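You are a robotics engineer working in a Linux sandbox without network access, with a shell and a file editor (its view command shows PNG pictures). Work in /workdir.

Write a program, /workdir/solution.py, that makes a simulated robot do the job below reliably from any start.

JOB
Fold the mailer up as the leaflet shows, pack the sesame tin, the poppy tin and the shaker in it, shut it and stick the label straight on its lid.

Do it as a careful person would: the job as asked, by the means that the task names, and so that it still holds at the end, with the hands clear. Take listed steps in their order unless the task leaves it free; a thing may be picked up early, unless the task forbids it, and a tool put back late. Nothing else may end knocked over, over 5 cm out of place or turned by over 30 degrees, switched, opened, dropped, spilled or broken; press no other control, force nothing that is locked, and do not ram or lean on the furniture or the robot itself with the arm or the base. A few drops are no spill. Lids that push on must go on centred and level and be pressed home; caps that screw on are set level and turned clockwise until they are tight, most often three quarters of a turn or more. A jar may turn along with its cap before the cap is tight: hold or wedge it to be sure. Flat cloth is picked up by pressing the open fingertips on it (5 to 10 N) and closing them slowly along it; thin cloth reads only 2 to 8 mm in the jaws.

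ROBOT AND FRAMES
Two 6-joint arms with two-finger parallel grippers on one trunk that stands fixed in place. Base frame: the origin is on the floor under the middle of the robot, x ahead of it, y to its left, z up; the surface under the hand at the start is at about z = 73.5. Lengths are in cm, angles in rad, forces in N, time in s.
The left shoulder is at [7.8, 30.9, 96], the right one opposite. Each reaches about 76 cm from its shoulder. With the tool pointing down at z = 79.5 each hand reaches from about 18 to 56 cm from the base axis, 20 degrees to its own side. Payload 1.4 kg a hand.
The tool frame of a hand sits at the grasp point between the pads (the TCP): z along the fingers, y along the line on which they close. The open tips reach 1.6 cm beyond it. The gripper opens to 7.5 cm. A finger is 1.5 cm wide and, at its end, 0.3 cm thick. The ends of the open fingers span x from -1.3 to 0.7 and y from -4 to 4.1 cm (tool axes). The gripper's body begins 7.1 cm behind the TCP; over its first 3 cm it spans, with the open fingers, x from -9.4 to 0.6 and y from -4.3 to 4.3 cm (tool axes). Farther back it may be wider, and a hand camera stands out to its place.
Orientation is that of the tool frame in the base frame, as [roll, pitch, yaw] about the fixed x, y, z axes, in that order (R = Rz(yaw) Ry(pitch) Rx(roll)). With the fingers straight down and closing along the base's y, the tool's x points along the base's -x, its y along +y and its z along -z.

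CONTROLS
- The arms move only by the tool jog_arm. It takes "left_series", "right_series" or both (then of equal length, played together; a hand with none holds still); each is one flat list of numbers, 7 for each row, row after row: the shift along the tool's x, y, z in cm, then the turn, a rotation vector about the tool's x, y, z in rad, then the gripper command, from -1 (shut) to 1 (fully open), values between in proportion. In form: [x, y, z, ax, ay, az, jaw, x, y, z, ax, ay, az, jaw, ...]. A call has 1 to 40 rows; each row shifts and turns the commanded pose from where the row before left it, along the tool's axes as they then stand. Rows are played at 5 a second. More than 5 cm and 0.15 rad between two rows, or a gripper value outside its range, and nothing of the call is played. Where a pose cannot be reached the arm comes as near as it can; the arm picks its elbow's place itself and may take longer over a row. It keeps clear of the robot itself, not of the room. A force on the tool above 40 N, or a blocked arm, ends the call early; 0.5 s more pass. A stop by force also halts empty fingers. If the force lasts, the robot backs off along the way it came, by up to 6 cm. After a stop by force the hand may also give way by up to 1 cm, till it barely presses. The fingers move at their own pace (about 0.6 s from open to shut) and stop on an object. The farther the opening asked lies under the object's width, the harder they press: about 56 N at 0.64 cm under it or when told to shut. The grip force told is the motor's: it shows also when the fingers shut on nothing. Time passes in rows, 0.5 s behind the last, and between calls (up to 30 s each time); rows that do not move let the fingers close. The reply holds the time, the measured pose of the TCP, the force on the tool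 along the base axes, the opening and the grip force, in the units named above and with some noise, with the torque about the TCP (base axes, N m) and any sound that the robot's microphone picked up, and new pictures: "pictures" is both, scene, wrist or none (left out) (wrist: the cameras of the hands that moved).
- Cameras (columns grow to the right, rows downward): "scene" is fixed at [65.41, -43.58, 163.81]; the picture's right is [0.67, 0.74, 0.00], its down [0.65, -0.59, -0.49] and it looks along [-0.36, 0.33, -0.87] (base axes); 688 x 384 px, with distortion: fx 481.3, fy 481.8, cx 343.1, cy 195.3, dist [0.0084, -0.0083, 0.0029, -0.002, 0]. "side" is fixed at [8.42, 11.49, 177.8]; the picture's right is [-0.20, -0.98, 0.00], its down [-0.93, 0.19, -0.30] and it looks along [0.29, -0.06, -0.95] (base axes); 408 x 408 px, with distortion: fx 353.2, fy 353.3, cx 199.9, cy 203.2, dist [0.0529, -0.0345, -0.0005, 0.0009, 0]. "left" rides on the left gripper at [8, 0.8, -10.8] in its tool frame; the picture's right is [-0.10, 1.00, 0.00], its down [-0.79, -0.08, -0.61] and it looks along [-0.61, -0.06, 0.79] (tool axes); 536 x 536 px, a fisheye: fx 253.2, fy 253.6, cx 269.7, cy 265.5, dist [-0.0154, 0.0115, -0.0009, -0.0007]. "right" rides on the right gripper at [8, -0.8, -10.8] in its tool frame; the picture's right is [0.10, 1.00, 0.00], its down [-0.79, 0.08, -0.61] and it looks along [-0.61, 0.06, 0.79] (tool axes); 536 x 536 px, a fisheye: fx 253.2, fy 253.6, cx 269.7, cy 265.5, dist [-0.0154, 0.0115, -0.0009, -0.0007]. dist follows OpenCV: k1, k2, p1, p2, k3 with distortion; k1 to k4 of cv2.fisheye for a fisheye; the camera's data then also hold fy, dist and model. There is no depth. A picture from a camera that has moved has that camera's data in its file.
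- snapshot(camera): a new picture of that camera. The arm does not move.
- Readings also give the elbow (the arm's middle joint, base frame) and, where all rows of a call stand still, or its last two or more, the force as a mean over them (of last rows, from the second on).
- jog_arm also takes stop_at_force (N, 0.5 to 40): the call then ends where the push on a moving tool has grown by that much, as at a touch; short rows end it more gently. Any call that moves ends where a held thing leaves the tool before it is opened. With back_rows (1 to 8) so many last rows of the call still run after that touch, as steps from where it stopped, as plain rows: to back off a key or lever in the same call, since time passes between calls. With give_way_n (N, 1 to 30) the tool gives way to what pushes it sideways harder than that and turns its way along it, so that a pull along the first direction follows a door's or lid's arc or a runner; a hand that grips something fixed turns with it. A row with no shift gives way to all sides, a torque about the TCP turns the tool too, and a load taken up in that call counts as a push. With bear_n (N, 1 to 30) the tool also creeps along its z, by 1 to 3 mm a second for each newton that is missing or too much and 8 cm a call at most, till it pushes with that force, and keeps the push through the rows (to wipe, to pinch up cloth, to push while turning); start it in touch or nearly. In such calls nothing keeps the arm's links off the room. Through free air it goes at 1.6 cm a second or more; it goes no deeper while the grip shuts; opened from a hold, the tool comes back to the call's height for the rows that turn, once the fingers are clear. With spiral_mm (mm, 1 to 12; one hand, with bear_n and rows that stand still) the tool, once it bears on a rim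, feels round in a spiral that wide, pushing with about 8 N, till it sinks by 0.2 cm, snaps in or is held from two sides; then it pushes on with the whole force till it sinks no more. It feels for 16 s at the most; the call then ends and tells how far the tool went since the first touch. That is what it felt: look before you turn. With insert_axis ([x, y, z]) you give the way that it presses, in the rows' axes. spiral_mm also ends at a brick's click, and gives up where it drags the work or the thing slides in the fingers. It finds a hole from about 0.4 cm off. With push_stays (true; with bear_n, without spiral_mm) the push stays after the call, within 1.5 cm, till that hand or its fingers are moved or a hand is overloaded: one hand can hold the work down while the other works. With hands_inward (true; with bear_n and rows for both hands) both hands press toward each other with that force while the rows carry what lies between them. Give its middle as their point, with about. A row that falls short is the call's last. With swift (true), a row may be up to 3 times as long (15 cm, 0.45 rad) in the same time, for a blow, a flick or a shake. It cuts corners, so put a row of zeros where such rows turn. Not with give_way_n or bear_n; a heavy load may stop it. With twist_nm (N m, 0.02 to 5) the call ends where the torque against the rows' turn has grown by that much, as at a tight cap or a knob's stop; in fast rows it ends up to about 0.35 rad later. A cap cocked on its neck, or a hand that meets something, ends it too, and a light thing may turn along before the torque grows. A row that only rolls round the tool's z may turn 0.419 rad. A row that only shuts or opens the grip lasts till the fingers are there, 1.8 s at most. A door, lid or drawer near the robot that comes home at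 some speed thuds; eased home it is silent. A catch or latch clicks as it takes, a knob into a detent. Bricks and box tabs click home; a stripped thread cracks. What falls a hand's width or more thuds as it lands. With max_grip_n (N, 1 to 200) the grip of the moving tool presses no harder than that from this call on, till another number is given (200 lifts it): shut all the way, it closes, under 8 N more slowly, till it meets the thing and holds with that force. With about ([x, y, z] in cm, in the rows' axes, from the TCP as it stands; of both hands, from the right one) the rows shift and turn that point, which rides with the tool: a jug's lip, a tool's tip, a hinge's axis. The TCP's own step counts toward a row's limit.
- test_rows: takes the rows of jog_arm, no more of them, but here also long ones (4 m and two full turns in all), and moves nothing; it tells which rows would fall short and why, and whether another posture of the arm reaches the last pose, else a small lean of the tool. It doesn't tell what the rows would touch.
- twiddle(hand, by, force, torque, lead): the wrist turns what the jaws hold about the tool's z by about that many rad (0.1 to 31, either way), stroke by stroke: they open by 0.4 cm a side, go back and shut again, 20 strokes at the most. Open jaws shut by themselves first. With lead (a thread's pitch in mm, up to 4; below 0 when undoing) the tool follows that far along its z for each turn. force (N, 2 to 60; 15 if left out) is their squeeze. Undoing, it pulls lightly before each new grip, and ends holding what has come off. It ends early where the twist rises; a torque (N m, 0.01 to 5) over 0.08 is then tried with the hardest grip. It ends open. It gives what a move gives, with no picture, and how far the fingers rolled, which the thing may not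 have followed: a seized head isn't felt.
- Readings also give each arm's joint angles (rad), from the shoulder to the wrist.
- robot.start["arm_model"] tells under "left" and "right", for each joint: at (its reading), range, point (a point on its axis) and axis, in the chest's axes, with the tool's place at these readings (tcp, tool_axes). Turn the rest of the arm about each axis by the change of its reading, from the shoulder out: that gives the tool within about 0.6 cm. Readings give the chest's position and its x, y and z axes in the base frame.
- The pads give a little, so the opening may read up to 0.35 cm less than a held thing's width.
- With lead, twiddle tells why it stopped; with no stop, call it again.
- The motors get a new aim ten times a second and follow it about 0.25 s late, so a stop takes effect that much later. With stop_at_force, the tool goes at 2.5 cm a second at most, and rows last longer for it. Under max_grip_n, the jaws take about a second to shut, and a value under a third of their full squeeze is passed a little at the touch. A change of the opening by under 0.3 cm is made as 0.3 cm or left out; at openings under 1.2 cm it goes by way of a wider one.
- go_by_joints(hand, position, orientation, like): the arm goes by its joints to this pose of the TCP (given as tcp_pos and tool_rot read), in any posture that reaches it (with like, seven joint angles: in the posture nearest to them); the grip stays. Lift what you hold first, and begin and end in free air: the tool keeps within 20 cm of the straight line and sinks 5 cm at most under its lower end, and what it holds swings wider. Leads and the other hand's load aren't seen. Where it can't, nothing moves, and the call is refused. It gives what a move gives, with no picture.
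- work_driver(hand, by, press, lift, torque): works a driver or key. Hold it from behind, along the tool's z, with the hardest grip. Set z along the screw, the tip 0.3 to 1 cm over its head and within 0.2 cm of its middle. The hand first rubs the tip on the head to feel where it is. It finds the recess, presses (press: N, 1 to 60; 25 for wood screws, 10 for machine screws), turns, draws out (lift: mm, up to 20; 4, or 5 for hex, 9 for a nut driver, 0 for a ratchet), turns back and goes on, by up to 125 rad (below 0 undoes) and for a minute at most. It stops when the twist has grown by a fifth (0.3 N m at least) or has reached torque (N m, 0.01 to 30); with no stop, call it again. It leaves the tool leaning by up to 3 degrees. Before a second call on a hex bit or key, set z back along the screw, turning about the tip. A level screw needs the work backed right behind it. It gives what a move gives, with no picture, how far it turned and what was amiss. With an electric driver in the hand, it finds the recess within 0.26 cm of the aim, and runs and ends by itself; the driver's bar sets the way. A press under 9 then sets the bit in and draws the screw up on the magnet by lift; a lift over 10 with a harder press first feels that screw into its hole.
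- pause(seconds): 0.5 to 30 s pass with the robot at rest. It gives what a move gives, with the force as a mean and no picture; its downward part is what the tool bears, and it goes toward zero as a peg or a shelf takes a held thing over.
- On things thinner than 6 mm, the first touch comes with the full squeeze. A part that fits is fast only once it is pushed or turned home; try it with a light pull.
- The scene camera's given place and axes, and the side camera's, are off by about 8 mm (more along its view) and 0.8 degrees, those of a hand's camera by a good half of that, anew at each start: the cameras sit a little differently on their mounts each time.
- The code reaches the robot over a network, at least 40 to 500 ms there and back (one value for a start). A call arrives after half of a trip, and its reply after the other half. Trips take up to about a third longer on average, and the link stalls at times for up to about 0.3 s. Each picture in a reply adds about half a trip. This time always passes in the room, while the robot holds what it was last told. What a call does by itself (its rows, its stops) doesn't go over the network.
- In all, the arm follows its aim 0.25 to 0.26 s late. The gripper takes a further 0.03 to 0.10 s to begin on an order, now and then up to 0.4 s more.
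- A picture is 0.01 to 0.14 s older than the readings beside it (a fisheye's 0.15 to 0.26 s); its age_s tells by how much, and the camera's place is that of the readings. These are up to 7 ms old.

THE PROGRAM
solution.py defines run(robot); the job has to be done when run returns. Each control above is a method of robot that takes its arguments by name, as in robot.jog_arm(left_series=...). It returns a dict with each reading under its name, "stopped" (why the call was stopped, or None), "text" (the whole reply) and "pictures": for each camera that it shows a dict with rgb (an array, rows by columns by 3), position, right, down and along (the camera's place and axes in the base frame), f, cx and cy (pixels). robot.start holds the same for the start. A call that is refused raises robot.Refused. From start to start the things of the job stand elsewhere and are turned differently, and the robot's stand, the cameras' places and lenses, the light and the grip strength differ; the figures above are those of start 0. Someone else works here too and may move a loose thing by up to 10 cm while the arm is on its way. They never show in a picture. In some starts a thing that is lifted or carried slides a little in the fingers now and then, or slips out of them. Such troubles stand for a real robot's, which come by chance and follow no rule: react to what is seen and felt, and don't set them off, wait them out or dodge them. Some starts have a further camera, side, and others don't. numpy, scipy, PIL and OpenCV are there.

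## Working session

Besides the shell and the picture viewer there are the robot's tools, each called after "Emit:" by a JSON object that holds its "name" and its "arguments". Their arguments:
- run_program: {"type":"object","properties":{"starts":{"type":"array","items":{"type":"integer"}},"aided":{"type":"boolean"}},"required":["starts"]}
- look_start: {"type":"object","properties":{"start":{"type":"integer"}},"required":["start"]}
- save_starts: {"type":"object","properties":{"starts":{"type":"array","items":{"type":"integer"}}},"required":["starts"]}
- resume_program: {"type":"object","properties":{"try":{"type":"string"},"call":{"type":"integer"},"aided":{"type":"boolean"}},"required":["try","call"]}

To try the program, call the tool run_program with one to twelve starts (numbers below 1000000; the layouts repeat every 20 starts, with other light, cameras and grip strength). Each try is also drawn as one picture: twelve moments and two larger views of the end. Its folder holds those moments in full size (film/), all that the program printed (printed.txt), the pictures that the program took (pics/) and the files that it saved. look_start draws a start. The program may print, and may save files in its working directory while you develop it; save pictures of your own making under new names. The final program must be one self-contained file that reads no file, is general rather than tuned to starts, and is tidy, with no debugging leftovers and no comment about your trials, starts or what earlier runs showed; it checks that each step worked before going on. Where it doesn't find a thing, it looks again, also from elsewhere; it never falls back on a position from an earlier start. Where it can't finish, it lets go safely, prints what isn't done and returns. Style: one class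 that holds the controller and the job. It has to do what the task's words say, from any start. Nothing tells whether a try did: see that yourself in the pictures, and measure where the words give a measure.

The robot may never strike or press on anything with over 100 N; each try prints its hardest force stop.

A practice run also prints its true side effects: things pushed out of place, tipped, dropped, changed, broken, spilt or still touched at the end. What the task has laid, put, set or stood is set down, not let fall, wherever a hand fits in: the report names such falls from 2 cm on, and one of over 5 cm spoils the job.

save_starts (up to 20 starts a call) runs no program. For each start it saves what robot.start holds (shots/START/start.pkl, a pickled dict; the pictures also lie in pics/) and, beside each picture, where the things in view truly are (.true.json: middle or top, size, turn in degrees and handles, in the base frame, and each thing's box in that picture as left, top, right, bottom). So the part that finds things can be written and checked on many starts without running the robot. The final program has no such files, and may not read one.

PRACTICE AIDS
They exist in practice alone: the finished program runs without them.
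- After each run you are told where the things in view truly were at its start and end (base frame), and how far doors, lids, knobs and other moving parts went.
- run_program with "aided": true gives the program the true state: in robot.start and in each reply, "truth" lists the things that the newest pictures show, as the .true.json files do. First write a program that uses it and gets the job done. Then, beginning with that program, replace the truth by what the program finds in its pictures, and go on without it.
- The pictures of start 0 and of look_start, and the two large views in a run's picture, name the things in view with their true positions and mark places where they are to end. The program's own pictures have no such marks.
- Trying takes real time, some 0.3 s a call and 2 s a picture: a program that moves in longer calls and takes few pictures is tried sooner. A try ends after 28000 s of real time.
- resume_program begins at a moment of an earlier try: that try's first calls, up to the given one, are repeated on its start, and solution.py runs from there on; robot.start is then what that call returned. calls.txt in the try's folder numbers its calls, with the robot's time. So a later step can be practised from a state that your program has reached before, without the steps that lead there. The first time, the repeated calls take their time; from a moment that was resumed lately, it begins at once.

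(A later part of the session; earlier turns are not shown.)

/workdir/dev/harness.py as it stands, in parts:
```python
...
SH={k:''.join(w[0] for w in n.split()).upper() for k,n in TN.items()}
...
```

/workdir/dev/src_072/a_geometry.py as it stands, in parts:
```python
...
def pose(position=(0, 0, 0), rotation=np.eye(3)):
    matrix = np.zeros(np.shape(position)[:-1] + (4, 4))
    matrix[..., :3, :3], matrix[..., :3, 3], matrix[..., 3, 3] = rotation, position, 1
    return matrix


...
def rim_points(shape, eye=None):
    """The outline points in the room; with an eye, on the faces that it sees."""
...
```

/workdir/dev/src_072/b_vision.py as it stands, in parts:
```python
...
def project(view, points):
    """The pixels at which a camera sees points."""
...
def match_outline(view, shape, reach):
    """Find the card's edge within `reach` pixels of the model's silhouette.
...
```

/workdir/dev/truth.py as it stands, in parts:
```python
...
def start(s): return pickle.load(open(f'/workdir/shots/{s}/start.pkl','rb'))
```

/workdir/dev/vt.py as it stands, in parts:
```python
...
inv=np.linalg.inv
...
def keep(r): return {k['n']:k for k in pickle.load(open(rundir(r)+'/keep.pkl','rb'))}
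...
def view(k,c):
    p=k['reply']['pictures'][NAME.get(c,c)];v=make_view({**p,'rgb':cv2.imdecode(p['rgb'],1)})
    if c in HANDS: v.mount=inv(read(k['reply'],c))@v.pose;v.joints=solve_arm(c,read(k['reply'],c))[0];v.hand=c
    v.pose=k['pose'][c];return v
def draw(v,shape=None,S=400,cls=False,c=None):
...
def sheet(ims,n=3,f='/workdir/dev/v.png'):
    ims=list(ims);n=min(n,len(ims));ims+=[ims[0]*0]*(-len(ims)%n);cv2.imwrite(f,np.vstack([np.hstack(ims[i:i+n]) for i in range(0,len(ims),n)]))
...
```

```bash
cd /workdir/dev; cat > t29.py <<'E'
from vt import *
k=keep('072:83')[78];f=k['fit'];print({a:round(b) for a,b in f.items()});print([(t['name'][7:],t.get('now'),t.get('tilt')) for t in k['reply']['truth'] if t['name'].startswith('mailer') and ('right' in t['name'] or 'left' not in t['name'])])
ims=[]
for c in (1,-1,'scene'):
    v=view(k,c);ims+=[draw(v,{**f,'back':92},400)]
for c in (1,-1,'scene'):
    v=view(k,c);ims+=[draw(v,f,400,True)]
sheet(ims)
E
python3 t29.py
```

```text
{'x': 41, 'y': 2, 'yaw': 1, 'z': 0, 'roll': 0, 'tilt': 0, 'front': 88, 'back': 102, 'lid': 0, 'flap': 0, ('front ear', 1): 98, ('back ear', 1): 79, ('outer', 1): 22, ('top', 1): 0, ('inner', 1): 0, ('wing', 1): 0, ('front ear', -1): 98, ('back ear', -1): 92, ('outer', -1): 22, ('top', -1): 0, ('inner', -1): 0, ('wing', -1): 0}
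[('', None, 0), ('inside', None, None), ('right back ear', 98.3, None), ('right outer wall', 22.1, None), ('right front ear', 96.4, None), ('right wall top', 0.2, None), ('right lid wing', 1.2, None), ('right inner wall', -0.0, None), ('back wall', 92.0, None), ('front wall', 90.2, None), ('lid', -0.9, None)]
```

View /workdir/dev/v.png

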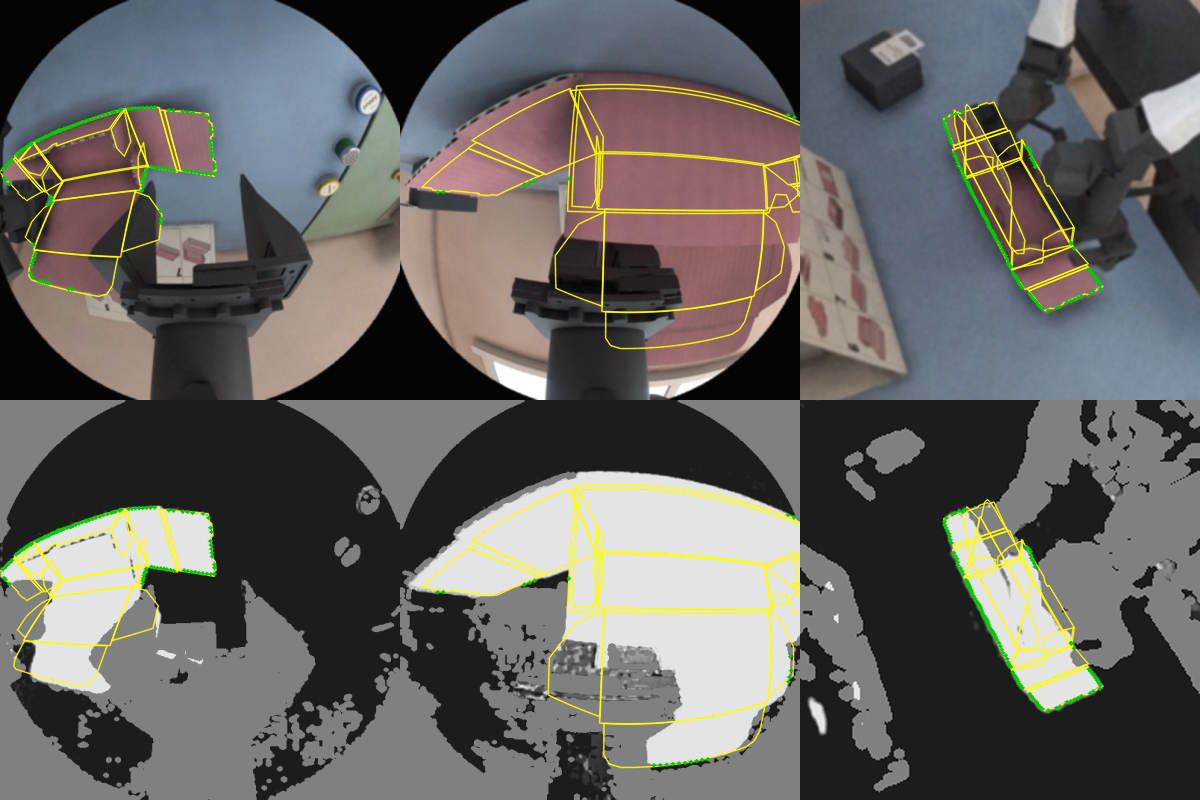

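```bash
cd /workdir/dev; for r in 065_start43 068_start43 068_start63 072_start83 068_start71 072_start91 068_start62 072_start82 072_start84 072_start89; do echo -n "$r "; grep CAL ../runs/$r/log.txt | sed 's/  */ /g; s/\[ /[/g; s/\([ -[]\)0\./\1./g; s/.*\] \[/R[/'; done; python3 - <<'E'
from truth import start
import numpy as np
np.set_printoptions(precision=2,suppress=True,linewidth=200)
for n in (0,2,3,6,11,103):
    s=start(n);m=s['arm_model']['right']
    print(n,s.get('chest position'),[k for k in s if k not in start(0)],s['right_joint angles'],s['right_tcp_pos'])
E
sed -n '/^def calibrate/,/^def [a-z]/p' src/c_finders.py
```

```text
065_start43 R[.6 -.4 1.3 1.7 .9 2. . . .4 .5 .6 .4 .5 -. -.4 -.4 .2 -. .5 -.2 .6]
068_start43 R[.5 -.4 1.3 1.8 1. 1.9 . . .4 .5 .6 .4 .5 -. -.4 -.4 .1 -. .5 -.2 .6]
068_start63 R[.5 -.4 1.2 1.9 1.2 1.9 . . .4 .5 .6 .4 .3 -.2 -. -.1 .2 . .5 -.1 .6]
072_start83 R[.6 -.3 1.3 1.8 1. 1.5 . . .4 .5 .6 .4 .3 -.2 -.6 -.2 .1 . .5 -.1 .6]
068_start71 R[-.5 -.4 1.3 1. -1.3 1.2 . . .3 .4 .6 .4 .5 -.1 -. .1 -.1 -. .6 -.1 .5]
072_start91 R[-.4 -.5 1.1 1.4 -1.4 1.8 . . .3 .5 .6 .4 .4 .3 -.1 -.2 .1 -. .6 -.1 .5]
068_start62 R[.5 -.2 .3 -2.3 2.5 -4.2 . . .1 .4 .6 .4 -.2 -.3 -.2 -.2 .3 -. .5 -.1 .6]
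072_start82 R[.5 -.3 .2 -2.1 2.5 -3.5 . . .1 .4 .6 .4 .2 -.1 -.4 -.1 .2 -. .5 -.1 .6]
072_start84 R[.3 -.3 .8 -.6 .7 -2.7 . . .2 .4 .6 .4 .4 -.3 -.6 .1 .1 -. .5 -.1 .5]
072_start89 R[-.2 -.5 .2 -4.5 -1.8 2.2 . . .1 .4 .6 .4 -. .5 . -.7 .2 -. .5 . .6]
0 [0.01, -0.0, 96.01] [] [0.401, 0.049, 0.0, 1.6, 1.485, 1.566, 0.403] [27.62, -18.83, 102.36]
2 [0.0, 0.02, 95.98] [] [0.513, 0.229, 0.0, 1.501, 1.408, 1.569, 0.515] [30.5, -13.63, 99.73]
3 [-0.03, 0.02, 95.99] [] [0.579, 0.344, 0.0, 1.545, 1.244, 1.562, 0.578] [31.89, -10.06, 94.85]
6 [0.01, -0.01, 96.0] [] [0.813, 0.382, 0.0, 1.484, 1.269, 1.562, 0.81] [27.04, -2.92, 95.05]
11 [0.01, 0.0, 96.01] [] [0.82, 0.398, 0.0, 1.461, 1.265, 1.56, 0.819] [27.28, -2.2, 95.05]
103 [0.02, -0.02, 96.0] [] [0.581, 0.351, 0.0, 1.538, 1.246, 1.562, 0.581] [31.95, -9.87, 94.82]
def calibrate(shots, shape):
    """Fit both arms' errors and the blank's place to wrist pictures of the flat blank.

    A shot holds the hand, its joints, the camera's nominal mount, the view, and outline points
    of the blank with the pixels where they show. Gives errors, place and each shot's misfit.
    """
    def unpack(values):
        return ({hand: ERROR_MEAN + ERROR_SPREAD * part
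                 for hand, part in zip(HANDS, np.split(values[3:], 2))}, on_table(*values[:3]))

    def misfits(values):
        errors, blank = unpack(values)
        for hand in HANDS:
            own = [shot for shot in shots if shot.hand == hand]
            tools = true_tool(hand, np.array([shot.joints for shot in own]), errors[hand])
            for shot, tool in zip(own, tools @ camera_mount(own[0].mount, errors[hand])):
                shot.view.pose = tool
        return np.array([(project(shot.view, apply(blank, shot.points)) - shot.pixels).ravel()
                         for shot in shots])

    values = np.r_[[shape[key] for key in PLACE], np.zeros(2 * len(ERROR_MEAN))]
    weights = np.ones((len(shots), 1))
    for _ in range(3):
        values = least_squares(lambda trial: np.r_[(.5 * weights * misfits(trial)).ravel(), trial[3:]],
                               values, method="lm", xtol=1e-4).x
        misfit = misfits(values).std(1)
        weights = 1 / (1 + (misfit[:, None] / (3 * np.median(misfit))) ** 2)
    return unpack(values)[0], values[:3], misfit


def box_distance(points, corners):
```

```bash
cd /workdir/dev; cat > t30.py <<'E'
from vt import *
np.set_printoptions(precision=1,suppress=True,linewidth=220)
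def true_shape(k):
    s=dict(k.get('fit',k['shape']))
    for key,n in SH.items():
        if n in k['fresh']: s[key]=k['tr'][n]
    s['x'],s['y'],s['yaw'],t=k['tr']['M']
    return s,t
def campose(v,sh,coarse=True):
    P=v.pose.copy();c=np.array([sh['x'],sh['y'],76.])
    def at(p): return pose(P[:3,3]+p[:3],Rotation.from_rotvec(p[3:],degrees=True).as_matrix()@P[:3,:3])
    p=np.zeros(6)
    for reach in (30,24,20,16,12,8,6,4,3,3):
        v.pose=at(p);i,n,o,cnt=match_outline(v,sh,reach);pts=rim_points(sh,v.pose[:3,3])[i];b=project(v,pts);J=[]
        for e in np.eye(6):
            v.pose=at(p+.01*e);J.append(((project(v,pts)-b)*n).sum(1)/.01)
        J=np.array(J);w=.2/(1+(o/(reach/2.5))**2);pr=np.array([1,1,1,.3,.3,.3])
        H=J*w@J.T+np.diag(pr);p=p+np.linalg.solve(H,J*w@o-pr*p)
    v.pose=at(p);return p,len(i),cnt,np.sqrt(np.diag(inv(H))),o.std() if len(o) else 9
if __name__=='__main__':
  ims=[]
  for r in ('072:83','068:63','068:43','072:84','072:89','072:91'):
    for k in keep(r).values():
        if k.get('spread',{}).get('back')==8 or k['shape']['front']==138:
            sh,t=true_shape(k)
            if t>1: continue
            v=view(k,-1);print(r,k['n'],np.degrees(v.joints).round(),*campose(v,sh))
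            if len(ims)<6: ims.append(draw(v,sh))
            if k['shape']['front']!=138: break
  sheet(ims)
E
python3 t30.py | sed 's/  */ /g; s/\[ /[/g' | cut -c1-150
```

```text
072:83 56 [37. 68. 62. 54. 34. -39.] [0.5 0. -0.3 0.2 0.6 -1.1] 11 36 [0.6 0.9 0.6 1.3 1.6 1.2] 0.35317421015242856
072:83 78 [43. 31. 127. -21. 124. 38.] [1.9 -0.8 -0.6 -2.9 1.4 0.7] 48 61 [0.1 0.3 0.2 0.3 0.6 0.5] 0.48880363794004306
068:63 59 [36. 68. 63. 53. 35. -40.] [0.1 -0.3 0.1 0. 0.9 -0.9] 14 26 [0.5 0.8 0.2 0.7 1.3 1. ] 0.40695164591283023
068:63 65 [24. 8. 115. 40. 95. 22.] [0.9 -0.1 0. -0.9 1.4 0.9] 119 158 [0.3 0.2 0.4 0.3 0.8 0.2] 1.1510285030044085
068:63 75 [35. 64. 71. 44. 34. -34.] [0.5 -0.1 -0.1 0.2 1.1 -1.1] 12 27 [0.5 0.9 0.2 1. 0.8 1.2] 0.525992147139926
068:63 97 [41. 31. 129. -23. 124. 38.] [1.8 -1. -0.4 -2.8 2. 0.8] 40 61 [0.2 0.3 0.3 0.4 0.8 0.5] 0.7701082150404895
068:43 55 [37. 70. 59. 59. 35. -44.] [0. -0.8 -0.1 -0. -0.3 -0.3] 17 68 [0.5 0.5 0.2 0.6 1.7 1.3] 0.8533538677174802
068:43 77 [39. 35. 125. -27. 115. 27.] [1.7 -0.8 -0.7 -2.4 1.2 0.7] 60 76 [0.1 0.1 0.1 0.2 0.5 0.3] 0.7610279874848984
072:84 52 [37. 64. 70. 46. 32. -26.] [-0. 0.1 0.1 -0.1 -0.2 0. ] 8 30 [0.8 0.9 0.7 1.3 1.4 1.4] 0.18055575971090648
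072:84 77 [44. 36. 122. -17. 121. 36.] [0.1 -0.2 -0.3 0. -0.3 0.2] 65 85 [0.1 0.2 0.1 0.2 0.4 0.4] 0.8293828642522232
072:89 58 [34. 65. 69. 54. 35. -34.] [-0. 0.1 0.1 -0.2 -0.2 -0. ] 14 33 [0.9 0.8 0.7 1.2 1.4 1.4] 0.2844446509959329
072:89 83 [45. 39. 118. -7. 127. 38.] [-0.1 -0.3 -0. 0.2 0.2 -0.2] 46 59 [0.1 0.2 0.1 0.2 0.4 0.5] 0.4859498265360054
072:91 59 [42. 66. 66. 39. 35. -23.] [0.2 0.2 -0.2 -0.2 -0. -0.6] 13 21 [0.6 0.7 0.6 1.2 1.5 1.2] 0.5162376424592854
072:91 84 [52. 38. 113. -8. 130. 43.] [0.5 -0. -0.3 -0.8 0.3 0. ] 52 62 [0.1 0.1 0.1 0.3 0.4 0.4] 0.9299795034967553
```

View /workdir/dev/v.png

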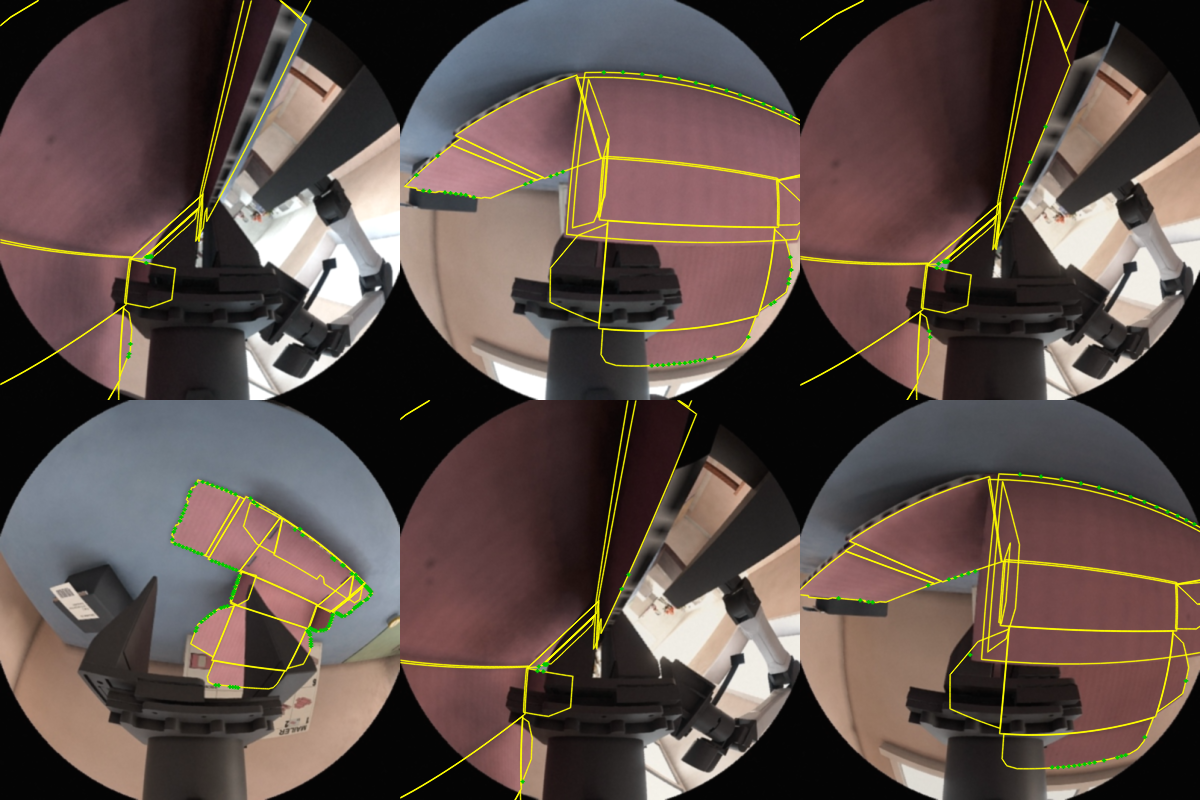

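```bash
cd /workdir/dev; ls; wc -l src/*.py; cat src/a_geometry.py
```

```text
A.npy
ba.py
c1.py
cal.pkl
cam.py
col.py
col2.py
dry.py
dry2.out
dry2.py
dry_new.txt
dry_old.txt
e1.py
e10.py
e11.py
e12.py
e13.py
e14.py
e15.py
e16.py
e17.py
e18.py
e19.py
e2.py
e20.py
e21.py
e22.py
e23.py
e24.py
e3.py
e4.py
e5.py
e6.py
e7.py
e8.py
e9.py
ed.py
errs.pkl
f1.py
f2.py
f3.py
fc.pkl
fitflat.py
flat.pkl
flat2.pkl
fr.py
fr2.py
gshape.py
harness.py
kc.py
kin.py
kp.py
lay.py
lay2.py
lib0.py
lib1.py
lv.py
mk.sh
mont.py
p.py
pf.py
prim.py
pv.py
pv2.py
rect.py
rs.py
sh.py
show.sh
src
src_062
src_063b
src_064
src_066
src_068
src_072
t1.py
t10.py
t11.py
t12.py
t13.py
t14.py
t15.py
t16.py
t17.py
t18.py
t19.py
t2.py
t20.py
t21.py
t22.py
t23.py
t24.py
t25.py
t26.py
t27.py
t28.py
t29.py
t3.py
t30.py
t4.py
t5.py
t6.py
t7.py
t8.py
t9.py
tab.py
tips.pkl
top.py
truth.py
v.png
v1.py
v2.png
v2.py
v3.py
v_left.png
v_right.png
v_scene.png
v_side.png
vt.py
  277 src/a_geometry.py
  146 src/b_vision.py
  153 src/c_finders.py
  501 src/d_control.py
  961 src/e_job.py
 2038 total
"""Fold a mailer, pack two tins and a shaker in it, shut it and label it.

Lengths are in cm, forces in N and angles in degrees, except for joint angles (rad).
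Moves are written in the mailer's frame: the origin is on the table under the middle of its
base, u points from the front wall to the back wall, v to the left and z up.
"""
import re
from contextlib import suppress
from functools import partial
from types import SimpleNamespace

import cv2
import numpy as np
from scipy.optimize import least_squares
from scipy.spatial import cKDTree
from scipy.spatial.transform import Rotation

X, Y, Z = np.eye(3)
LEFT, RIGHT = 1, -1
HANDS = (LEFT, RIGHT)
NAME = {LEFT: "left", RIGHT: "right"}
TABLE = 73.5
ATTEMPTS = 5
FELT, ANY = None, -90               # in place of the least angle that a crease has to show


# ---------------------------------------------------------------- rigid motions

def sin(angle):
    return np.sin(np.radians(angle))


def cos(angle):
    return np.cos(np.radians(angle))


def bearing(vector):
    return np.degrees(np.arctan2(vector[1], vector[0]))


def spin(axis, radians):
    """Rotation matrices about coordinate axis 0, 1 or 2."""
    matrix = np.zeros(np.shape(radians) + (3, 3))
    i, j = (axis + 1) % 3, (axis + 2) % 3
    matrix[..., axis, axis] = 1
    matrix[..., i, i] = matrix[..., j, j] = np.cos(radians)
    matrix[..., j, i] = np.sin(radians)
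    matrix[..., i, j] = -matrix[..., j, i]
    return matrix


def rx(angle):
    return spin(0, np.radians(angle))


def ry(angle):
    return spin(1, np.radians(angle))


def rz(angle):
    return spin(2, np.radians(angle))


def pose(position=(0, 0, 0), rotation=np.eye(3)):
    matrix = np.zeros(np.shape(position)[:-1] + (4, 4))
    matrix[..., :3, :3], matrix[..., :3, 3], matrix[..., 3, 3] = rotation, position, 1
    return matrix


def on_table(x, y, yaw=0):
    return pose([x, y, TABLE], rz(yaw))


def apply(frame, points):
    """Carry many points by one frame, or one point by many frames."""
    return (frame[..., :3, :3] @ np.asarray(points, float)[..., None])[..., 0] + frame[..., :3, 3]


def rotvec(rotation):
    return Rotation.from_matrix(rotation).as_rotvec()


def blend(first, second, share, point=np.zeros(3)):
    """The pose between two others for which `point` travels on a straight line."""
    turn = rotvec(first[:3, :3].T @ second[:3, :3])
    rotation = first[:3, :3] @ Rotation.from_rotvec(share * turn).as_matrix()
    place = (1 - share) * apply(first, point) + share * apply(second, point)
    return pose(place - rotation @ point, rotation)


def aim(heading=0, pitch=0, lean=0):
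    """A tool orientation. All zero: fingers down, jaws across u, camera on the robot's side."""
    return rz(heading) @ rx(lean) @ ry(-pitch) @ np.diag([-1., 1, -1])


# ---------------------------------------------------------------- the arms

TIP = np.array([0, 0, 1.7])
WRIST_TO_TCP = np.array([4.4, 0, 16.63])
FLANGE = np.array([[0, 0, 1.], [0, 1, 0], [-1, 0, 0]])
UPPER_ARM, FOREARM, WRIST_LINK = np.array([0, 0, 26.4]), np.array([24.5, 0, 6]), 7.4
JOINT_RANGE = np.array([[-2.583, -1.535, .035, -1.535, .035, -2.059],
                        [3.019, 2.059, 3.054, 1.535, 3.106, 2.059]])
STIFFNESS = np.array([80, 80, 80, 10, 10, 10.])       # N m per rad of the joint servos
FLEX = np.array([.1, 0, .03, .1, .12, .1])            # unread give, as a share of the servos'
STICTION = np.array([4, 11, 10, 8, 5, 4]) * 1e-3      # lag of a joint behind its command
# What is calibrated in an arm: six joint offsets, six bendings per N m of gravity, the camera's
# shift and turn, and the tool's shift in the posture HOME, where the readings are nearly right.
ERROR_MEAN = np.r_[0, -.3, .45, -.85, 0, 0, 0, .025, .13, .42, .6, .4, -.15, 0, .13, 0, .15, 0, .53, 0, .53]
ERROR_SPREAD = np.r_[.4, .3, .55, 1.5, 1.5, 3.5, .001, .02, [.1] * 4, [.35] * 3, [.25] * 3, [.15] * 3]
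HOME = np.array([0, .2, 2.16, .7, np.pi / 2, 0])


def shoulder(hand):
    return np.array([6, 30 * hand, 96.])


def links(hand, joints):
    """Origins and orientations of the six links of an arm, and the tool's pose."""
    q = np.moveaxis(joints, -1, 0)
    turns = [spin(2, -hand * q[0])]
    for axis, angle in ((1, q[1]), (1, q[2] - np.pi / 2), (1, q[3]),
                        (2, hand * (q[4] - np.pi / 2)), (0, -hand * q[5])):
        turns.append(turns[-1] @ spin(axis, angle))
    origins = [shoulder(hand) + turns[0] @ np.zeros(3)]
    for turn, link in zip(turns, (2 * X, UPPER_ARM, FOREARM, WRIST_LINK * X, np.zeros(3))):
        origins.append(origins[-1] + turn @ link)
    tool = turns[5] @ FLANGE
    return origins, turns, pose(origins[5] + tool @ WRIST_TO_TCP, tool)


def forward(hand, joints):
    return links(hand, joints)[2]


def solve_arm(hand, tool):
    """Joint angles for tool poses, and how far (rad) they stay inside the arm's limits."""
    x, y, z = np.moveaxis(apply(tool, -WRIST_TO_TCP) - shoulder(hand), -1, 0)
    swing = np.arctan2(y, x)
    wrist = spin(2, -swing) @ tool[..., :3, :3] @ FLANGE.T
    pitch = np.arctan2(-wrist[..., 2, 0], wrist[..., 0, 0])
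    out, up = np.hypot(x, y) - 2 - WRIST_LINK * np.cos(pitch), z + WRIST_LINK * np.sin(pitch)
    upper, fore, span = UPPER_ARM[2], np.linalg.norm(FOREARM), np.hypot(out, up)
    bend = np.arccos(np.clip((span ** 2 - upper ** 2 - fore ** 2) / (2 * upper * fore), -1, 1))
    lift = np.arctan2(out, up) - np.arctan2(fore * np.sin(bend), upper + fore * np.cos(bend))
    elbow = bend + np.arctan2(FOREARM[2], FOREARM[0])
    joints = np.stack([-hand * swing, lift, elbow, pitch - lift - elbow + np.pi / 2,
                       hand * np.arcsin(np.clip(wrist[..., 1, 0], -1, 1)) + np.pi / 2,
                       hand * np.arctan2(wrist[..., 1, 2], wrist[..., 1, 1])], -1)
    room = np.minimum(joints - JOINT_RANGE[0], JOINT_RANGE[1] - joints).min(-1)
    return joints, np.minimum(room, (upper + fore - span - 1.2) / 12)


def torques(hand, origins, turns, point, force):
    """Joint torques (N m) of a force that acts at a point."""
    axes = (-hand * Z, Y, Y, Y, hand * Z, -hand * X)
    return np.stack([np.sum(np.cross(point - origin, force) * (turn @ axis), -1) / 100
                     for origin, turn, axis in zip(origins, turns, axes)], -1)


def gravity(hand, joints):
    """Joint torques of the arm's own weight."""
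    at, turns, _ = links(hand, joints)
    masses = ((1.24, (at[1] + at[2]) / 2), (.85, (at[2] + at[3]) / 2),
              (.46, at[4] + turns[3] @ (3.95 * Z)), (.35, at[4] + turns[4] @ (3.5 * X)),
              (.6, at[4] + turns[5] @ (7.6 * X)))
    return sum(torques(hand, at, turns, centre, -9.81 * mass * Z) * (np.arange(6) <= link)
               for link, (mass, centre) in enumerate(masses, 1))


def joint_error(hand, joints, errors):
    """How far the joints truly stand from their readings."""
    return np.radians(errors[:6] + errors[6:12] * gravity(hand, joints))


def arm_shift(hand, errors):
    """How far a whole arm truly stands from where it is drawn."""
    return (forward(hand, HOME) - forward(hand, HOME + np.radians(errors[:6])))[:3, 3] + errors[18:]


def true_tool(hand, joints, errors):
    return pose(arm_shift(hand, errors)) @ forward(hand, joints + joint_error(hand, joints, errors))


def camera_mount(nominal, errors):
    """The camera's true pose in the tool's frame."""
    turn = Rotation.from_rotvec(errors[15:18], degrees=True).as_matrix()
    return pose(nominal[:3, 3] + errors[12:15], turn @ nominal[:3, :3])


# ---------------------------------------------------------------- the mailer

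CARD = .28                          # thickness
DEPTH, WIDTH = 5.65, 10.83          # half sizes of the base
EAR, WING = 10.48, 9.73             # v of the ears' and the wings' creases
WALL, LID = 5.8, 11.                # lengths of the walls and of the lid
BACK_CREASE = np.array([DEPTH, 0, CARD / 2])
LID_CREASE = BACK_CREASE + WALL * Z


def draw_blank():
    """The flat blank as {panel: (parent, point on its crease, axis that folds it up, outline)}."""
    def mirrored(half):
        return half + [(u, -v) for u, v in half[::-1]]

    def strip(inner, outer, half):
        return [(-half, inner), (half, inner), (half, outer), (-half, outer)]

    ear = [(5.9, EAR), (11.2, EAR), (11.15, 13.4), (9.75, 15.8), (6.1, 15.8)]
    panels = {
        "base": (None, (0, 0), Z, mirrored([(-DEPTH, WIDTH), (DEPTH, WIDTH)])),
        "front": ("base", (-DEPTH, 0), Y,
                  mirrored([(-DEPTH, EAR), (-11.4, EAR), (-11.4, 1.1), (-10.5, .5)])),
        "back": ("base", (DEPTH, 0), -Y, mirrored([(DEPTH, EAR), (11.45, EAR)])),
        "lid": ("back", (11.45, 0), -Y, mirrored([(11.45, WING), (22.45, WING)])),
        "flap": ("lid", (22.45, 0), -Y,
                 mirrored([(22.45, 9.32), (26.2, 9.2), (27.4, 8.6), (27.86, 7.4)])),
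    }
    for side in HANDS:
        for name, parent, crease, outline in (
                ("front ear", "front", EAR, [(-u, v) for u, v in ear]),
                ("back ear", "back", EAR, ear),
                ("outer", "base", WIDTH, strip(WIDTH, 16.62, 5.8)),
                ("top", ("outer", side), 16.62, strip(16.62, 17.32, 5.4)),
                ("inner", ("top", side), 17.32,
                 [(v, u) for u, v in mirrored([(17.32, 5.35), (23, 5.15), (23, 4.1), (23.3, 3.9),
                                               (23.3, 2.1), (23, 1.9)])]),
                ("wing", "lid", WING,
                 [(11.7, WING), (13, 12.3), (16.4, 14.7), (20.1, 14.7), (21.75, WING)])):
            panels[name, side] = (parent, (0, side * crease), side * X,
                                  [(u, side * v) for u, v in outline])
    return panels


def sample_outlines(panels, step=.7):
    """Points along all outlines: their place, direction, panel, and whether they are corners."""
    samples = []
    for index, (_, _, _, outline) in enumerate(panels.values()):
        corners = np.c_[outline, np.zeros(len(outline))]
        for start, end in zip(corners, np.roll(corners, -1, 0)):
            length = np.linalg.norm(end - start)
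            samples += [(start + share * (end - start), (end - start) / length, index, share == 0)
                        for share in np.linspace(0, 1, int(length / step) + 1, endpoint=False)]
    return map(np.array, zip(*samples))


PANELS = draw_blank()
RIM, RIM_DIRECTION, RIM_PANEL, RIM_CORNER = sample_outlines(PANELS)
RIM_STARTS = np.flatnonzero(np.diff(RIM_PANEL)) + 1
PLACE = ("x", "y", "yaw")
# A mailer's shape is a dict of its pose and the angle of each panel's crease. "tilt" lifts the
# base about the back crease and leaves the back wall as it stands.
FLAT = dict.fromkeys(PLACE + ("z", "roll", "tilt") + tuple(PANELS)[1:], 0.)


def panel_frames(shape):
    """For each panel, the motion that takes it from the flat blank's mid-plane into the room."""
    frames = {"base": pose([shape["x"], shape["y"], TABLE + CARD / 2 + shape["z"]], rz(shape["yaw"]))
              @ pose(DEPTH * X, ry(shape["tilt"]) @ rx(shape["roll"])) @ pose(-DEPTH * X)}
    for name, (parent, (u, v), axis, _) in PANELS.items():
        if parent:
            angle = shape[name] + shape["tilt"] * (name == "back")
            turn = cv2.Rodrigues(axis * np.radians(angle))[0]
            frames[name] = frames[parent] @ pose([u, v, 0] - turn @ [u, v, 0], turn)
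    return np.array(list(frames.values()))


def rim_points(shape, eye=None):
    """The outline points in the room; with an eye, on the faces that it sees."""
    frames = panel_frames(shape)
    if eye is not None:
        normals = frames[:, :3, 2]
        facing = np.sign(np.sum((eye - frames[:, :3, 3]) * normals, 1, keepdims=True))
        frames[:, :3, 3] += CARD / 2 * facing * normals
    return apply(frames[RIM_PANEL], RIM)
```

```bash
cd /workdir/dev; cat t30.py; cat rs.py; sed -n '/def calibrate/,/^def [a-z_]*(/p' src/c_finders.py
```

```text
from vt import *
np.set_printoptions(precision=1,suppress=True,linewidth=220)
def true_shape(k):
    s=dict(k.get('fit',k['shape']))
    for key,n in SH.items():
        if n in k['fresh']: s[key]=k['tr'][n]
    s['x'],s['y'],s['yaw'],t=k['tr']['M']
    return s,t
def campose(v,sh,coarse=True):
    P=v.pose.copy();c=np.array([sh['x'],sh['y'],76.])
    def at(p): return pose(P[:3,3]+p[:3],Rotation.from_rotvec(p[3:],degrees=True).as_matrix()@P[:3,:3])
    p=np.zeros(6)
    for reach in (30,24,20,16,12,8,6,4,3,3):
        v.pose=at(p);i,n,o,cnt=match_outline(v,sh,reach);pts=rim_points(sh,v.pose[:3,3])[i];b=project(v,pts);J=[]
        for e in np.eye(6):
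            v.pose=at(p+.01*e);J.append(((project(v,pts)-b)*n).sum(1)/.01)
        J=np.array(J);w=.2/(1+(o/(reach/2.5))**2);pr=np.array([1,1,1,.3,.3,.3])
        H=J*w@J.T+np.diag(pr);p=p+np.linalg.solve(H,J*w@o-pr*p)
    v.pose=at(p);return p,len(i),cnt,np.sqrt(np.diag(inv(H))),o.std() if len(o) else 9
if __name__=='__main__':
  ims=[]
  for r in ('072:83','068:63','068:43','072:84','072:89','072:91'):
    for k in keep(r).values():
        if k.get('spread',{}).get('back')==8 or k['shape']['front']==138:
            sh,t=true_shape(k)
            if t>1: continue
            v=view(k,-1);print(r,k['n'],np.degrees(v.joints).round(),*campose(v,sh))
            if len(ims)<6: ims.append(draw(v,sh))
            if k['shape']['front']!=138: break
  sheet(ims)
"""replay survey + finders offline: rs.py run:start ..."""
from vt import *
class Rb:
    def __init__(s,K): s.start=K[0]['reply']
class J(MailerJob):
    def play(s,pictures='none',**o):
        s.moves=[]
        if pictures=='both':
            k=s.K.pop(0);s.reply={**k['reply'],'pictures':{n:{**p,'rgb':cv2.imdecode(p['rgb'],1)} for n,p in k['reply']['pictures'].items()}};s.command=dict(k['cmd'])
    def trim_command(s): pass
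def one(r):
    K=list(keep(r).values());j=J(Rb(K));j.K=K[:10];tr=K[9]['tr']
    try: j.survey();o=[j.place()-tr['M'][:3],*[j.goods[n]-tr[n.replace(' ','')[:6]][:2] for n in GOODS],j.label[:2]-tr['label'][:2]]
    except RuntimeError as e: o=[e]
    L=[]
    for k in K[10:]:
        v=view(k,-1)
        if np.linalg.norm(v.pose[:2,3]-tr['label'][:2])<24 and k['shape']['lid']>80 and 3<k['reply']['right_width']<5 and k['tr']['label'][2]>80.5:
            f=find_label(v,(16,76,-58,10),7.5);L.append(f and round(f[0],2))
    print(r,*o,*L,flush=True)
if __name__=='__main__':
    from multiprocessing import Pool
    Pool(2).map(one,sys.argv[1:],1)
def calibrate(shots, shape):
    """Fit both arms' errors and the blank's place to wrist pictures of the flat blank.

    A shot holds the hand, its joints, the camera's nominal mount, the view, and outline points
    of the blank with the pixels where they show. Gives errors, place and each shot's misfit.
    """
    def unpack(values):
        return ({hand: ERROR_MEAN + ERROR_SPREAD * part
                 for hand, part in zip(HANDS, np.split(values[3:], 2))}, on_table(*values[:3]))

    def misfits(values):
        errors, blank = unpack(values)
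        for hand in HANDS:
            own = [shot for shot in shots if shot.hand == hand]
            tools = true_tool(hand, np.array([shot.joints for shot in own]), errors[hand])
            for shot, tool in zip(own, tools @ camera_mount(own[0].mount, errors[hand])):
                shot.view.pose = tool
        return np.array([(project(shot.view, apply(blank, shot.points)) - shot.pixels).ravel()
                         for shot in shots])

    values = np.r_[[shape[key] for key in PLACE], np.zeros(2 * len(ERROR_MEAN))]
    weights = np.ones((len(shots), 1))
    for _ in range(3):
        values = least_squares(lambda trial: np.r_[(.5 * weights * misfits(trial)).ravel(), trial[3:]],
                               values, method="lm", xtol=1e-4).x
        misfit = misfits(values).std(1)
        weights = 1 / (1 + (misfit[:, None] / (3 * np.median(misfit))) ** 2)
    return unpack(values)[0], values[:3], misfit


def box_distance(points, corners):
```

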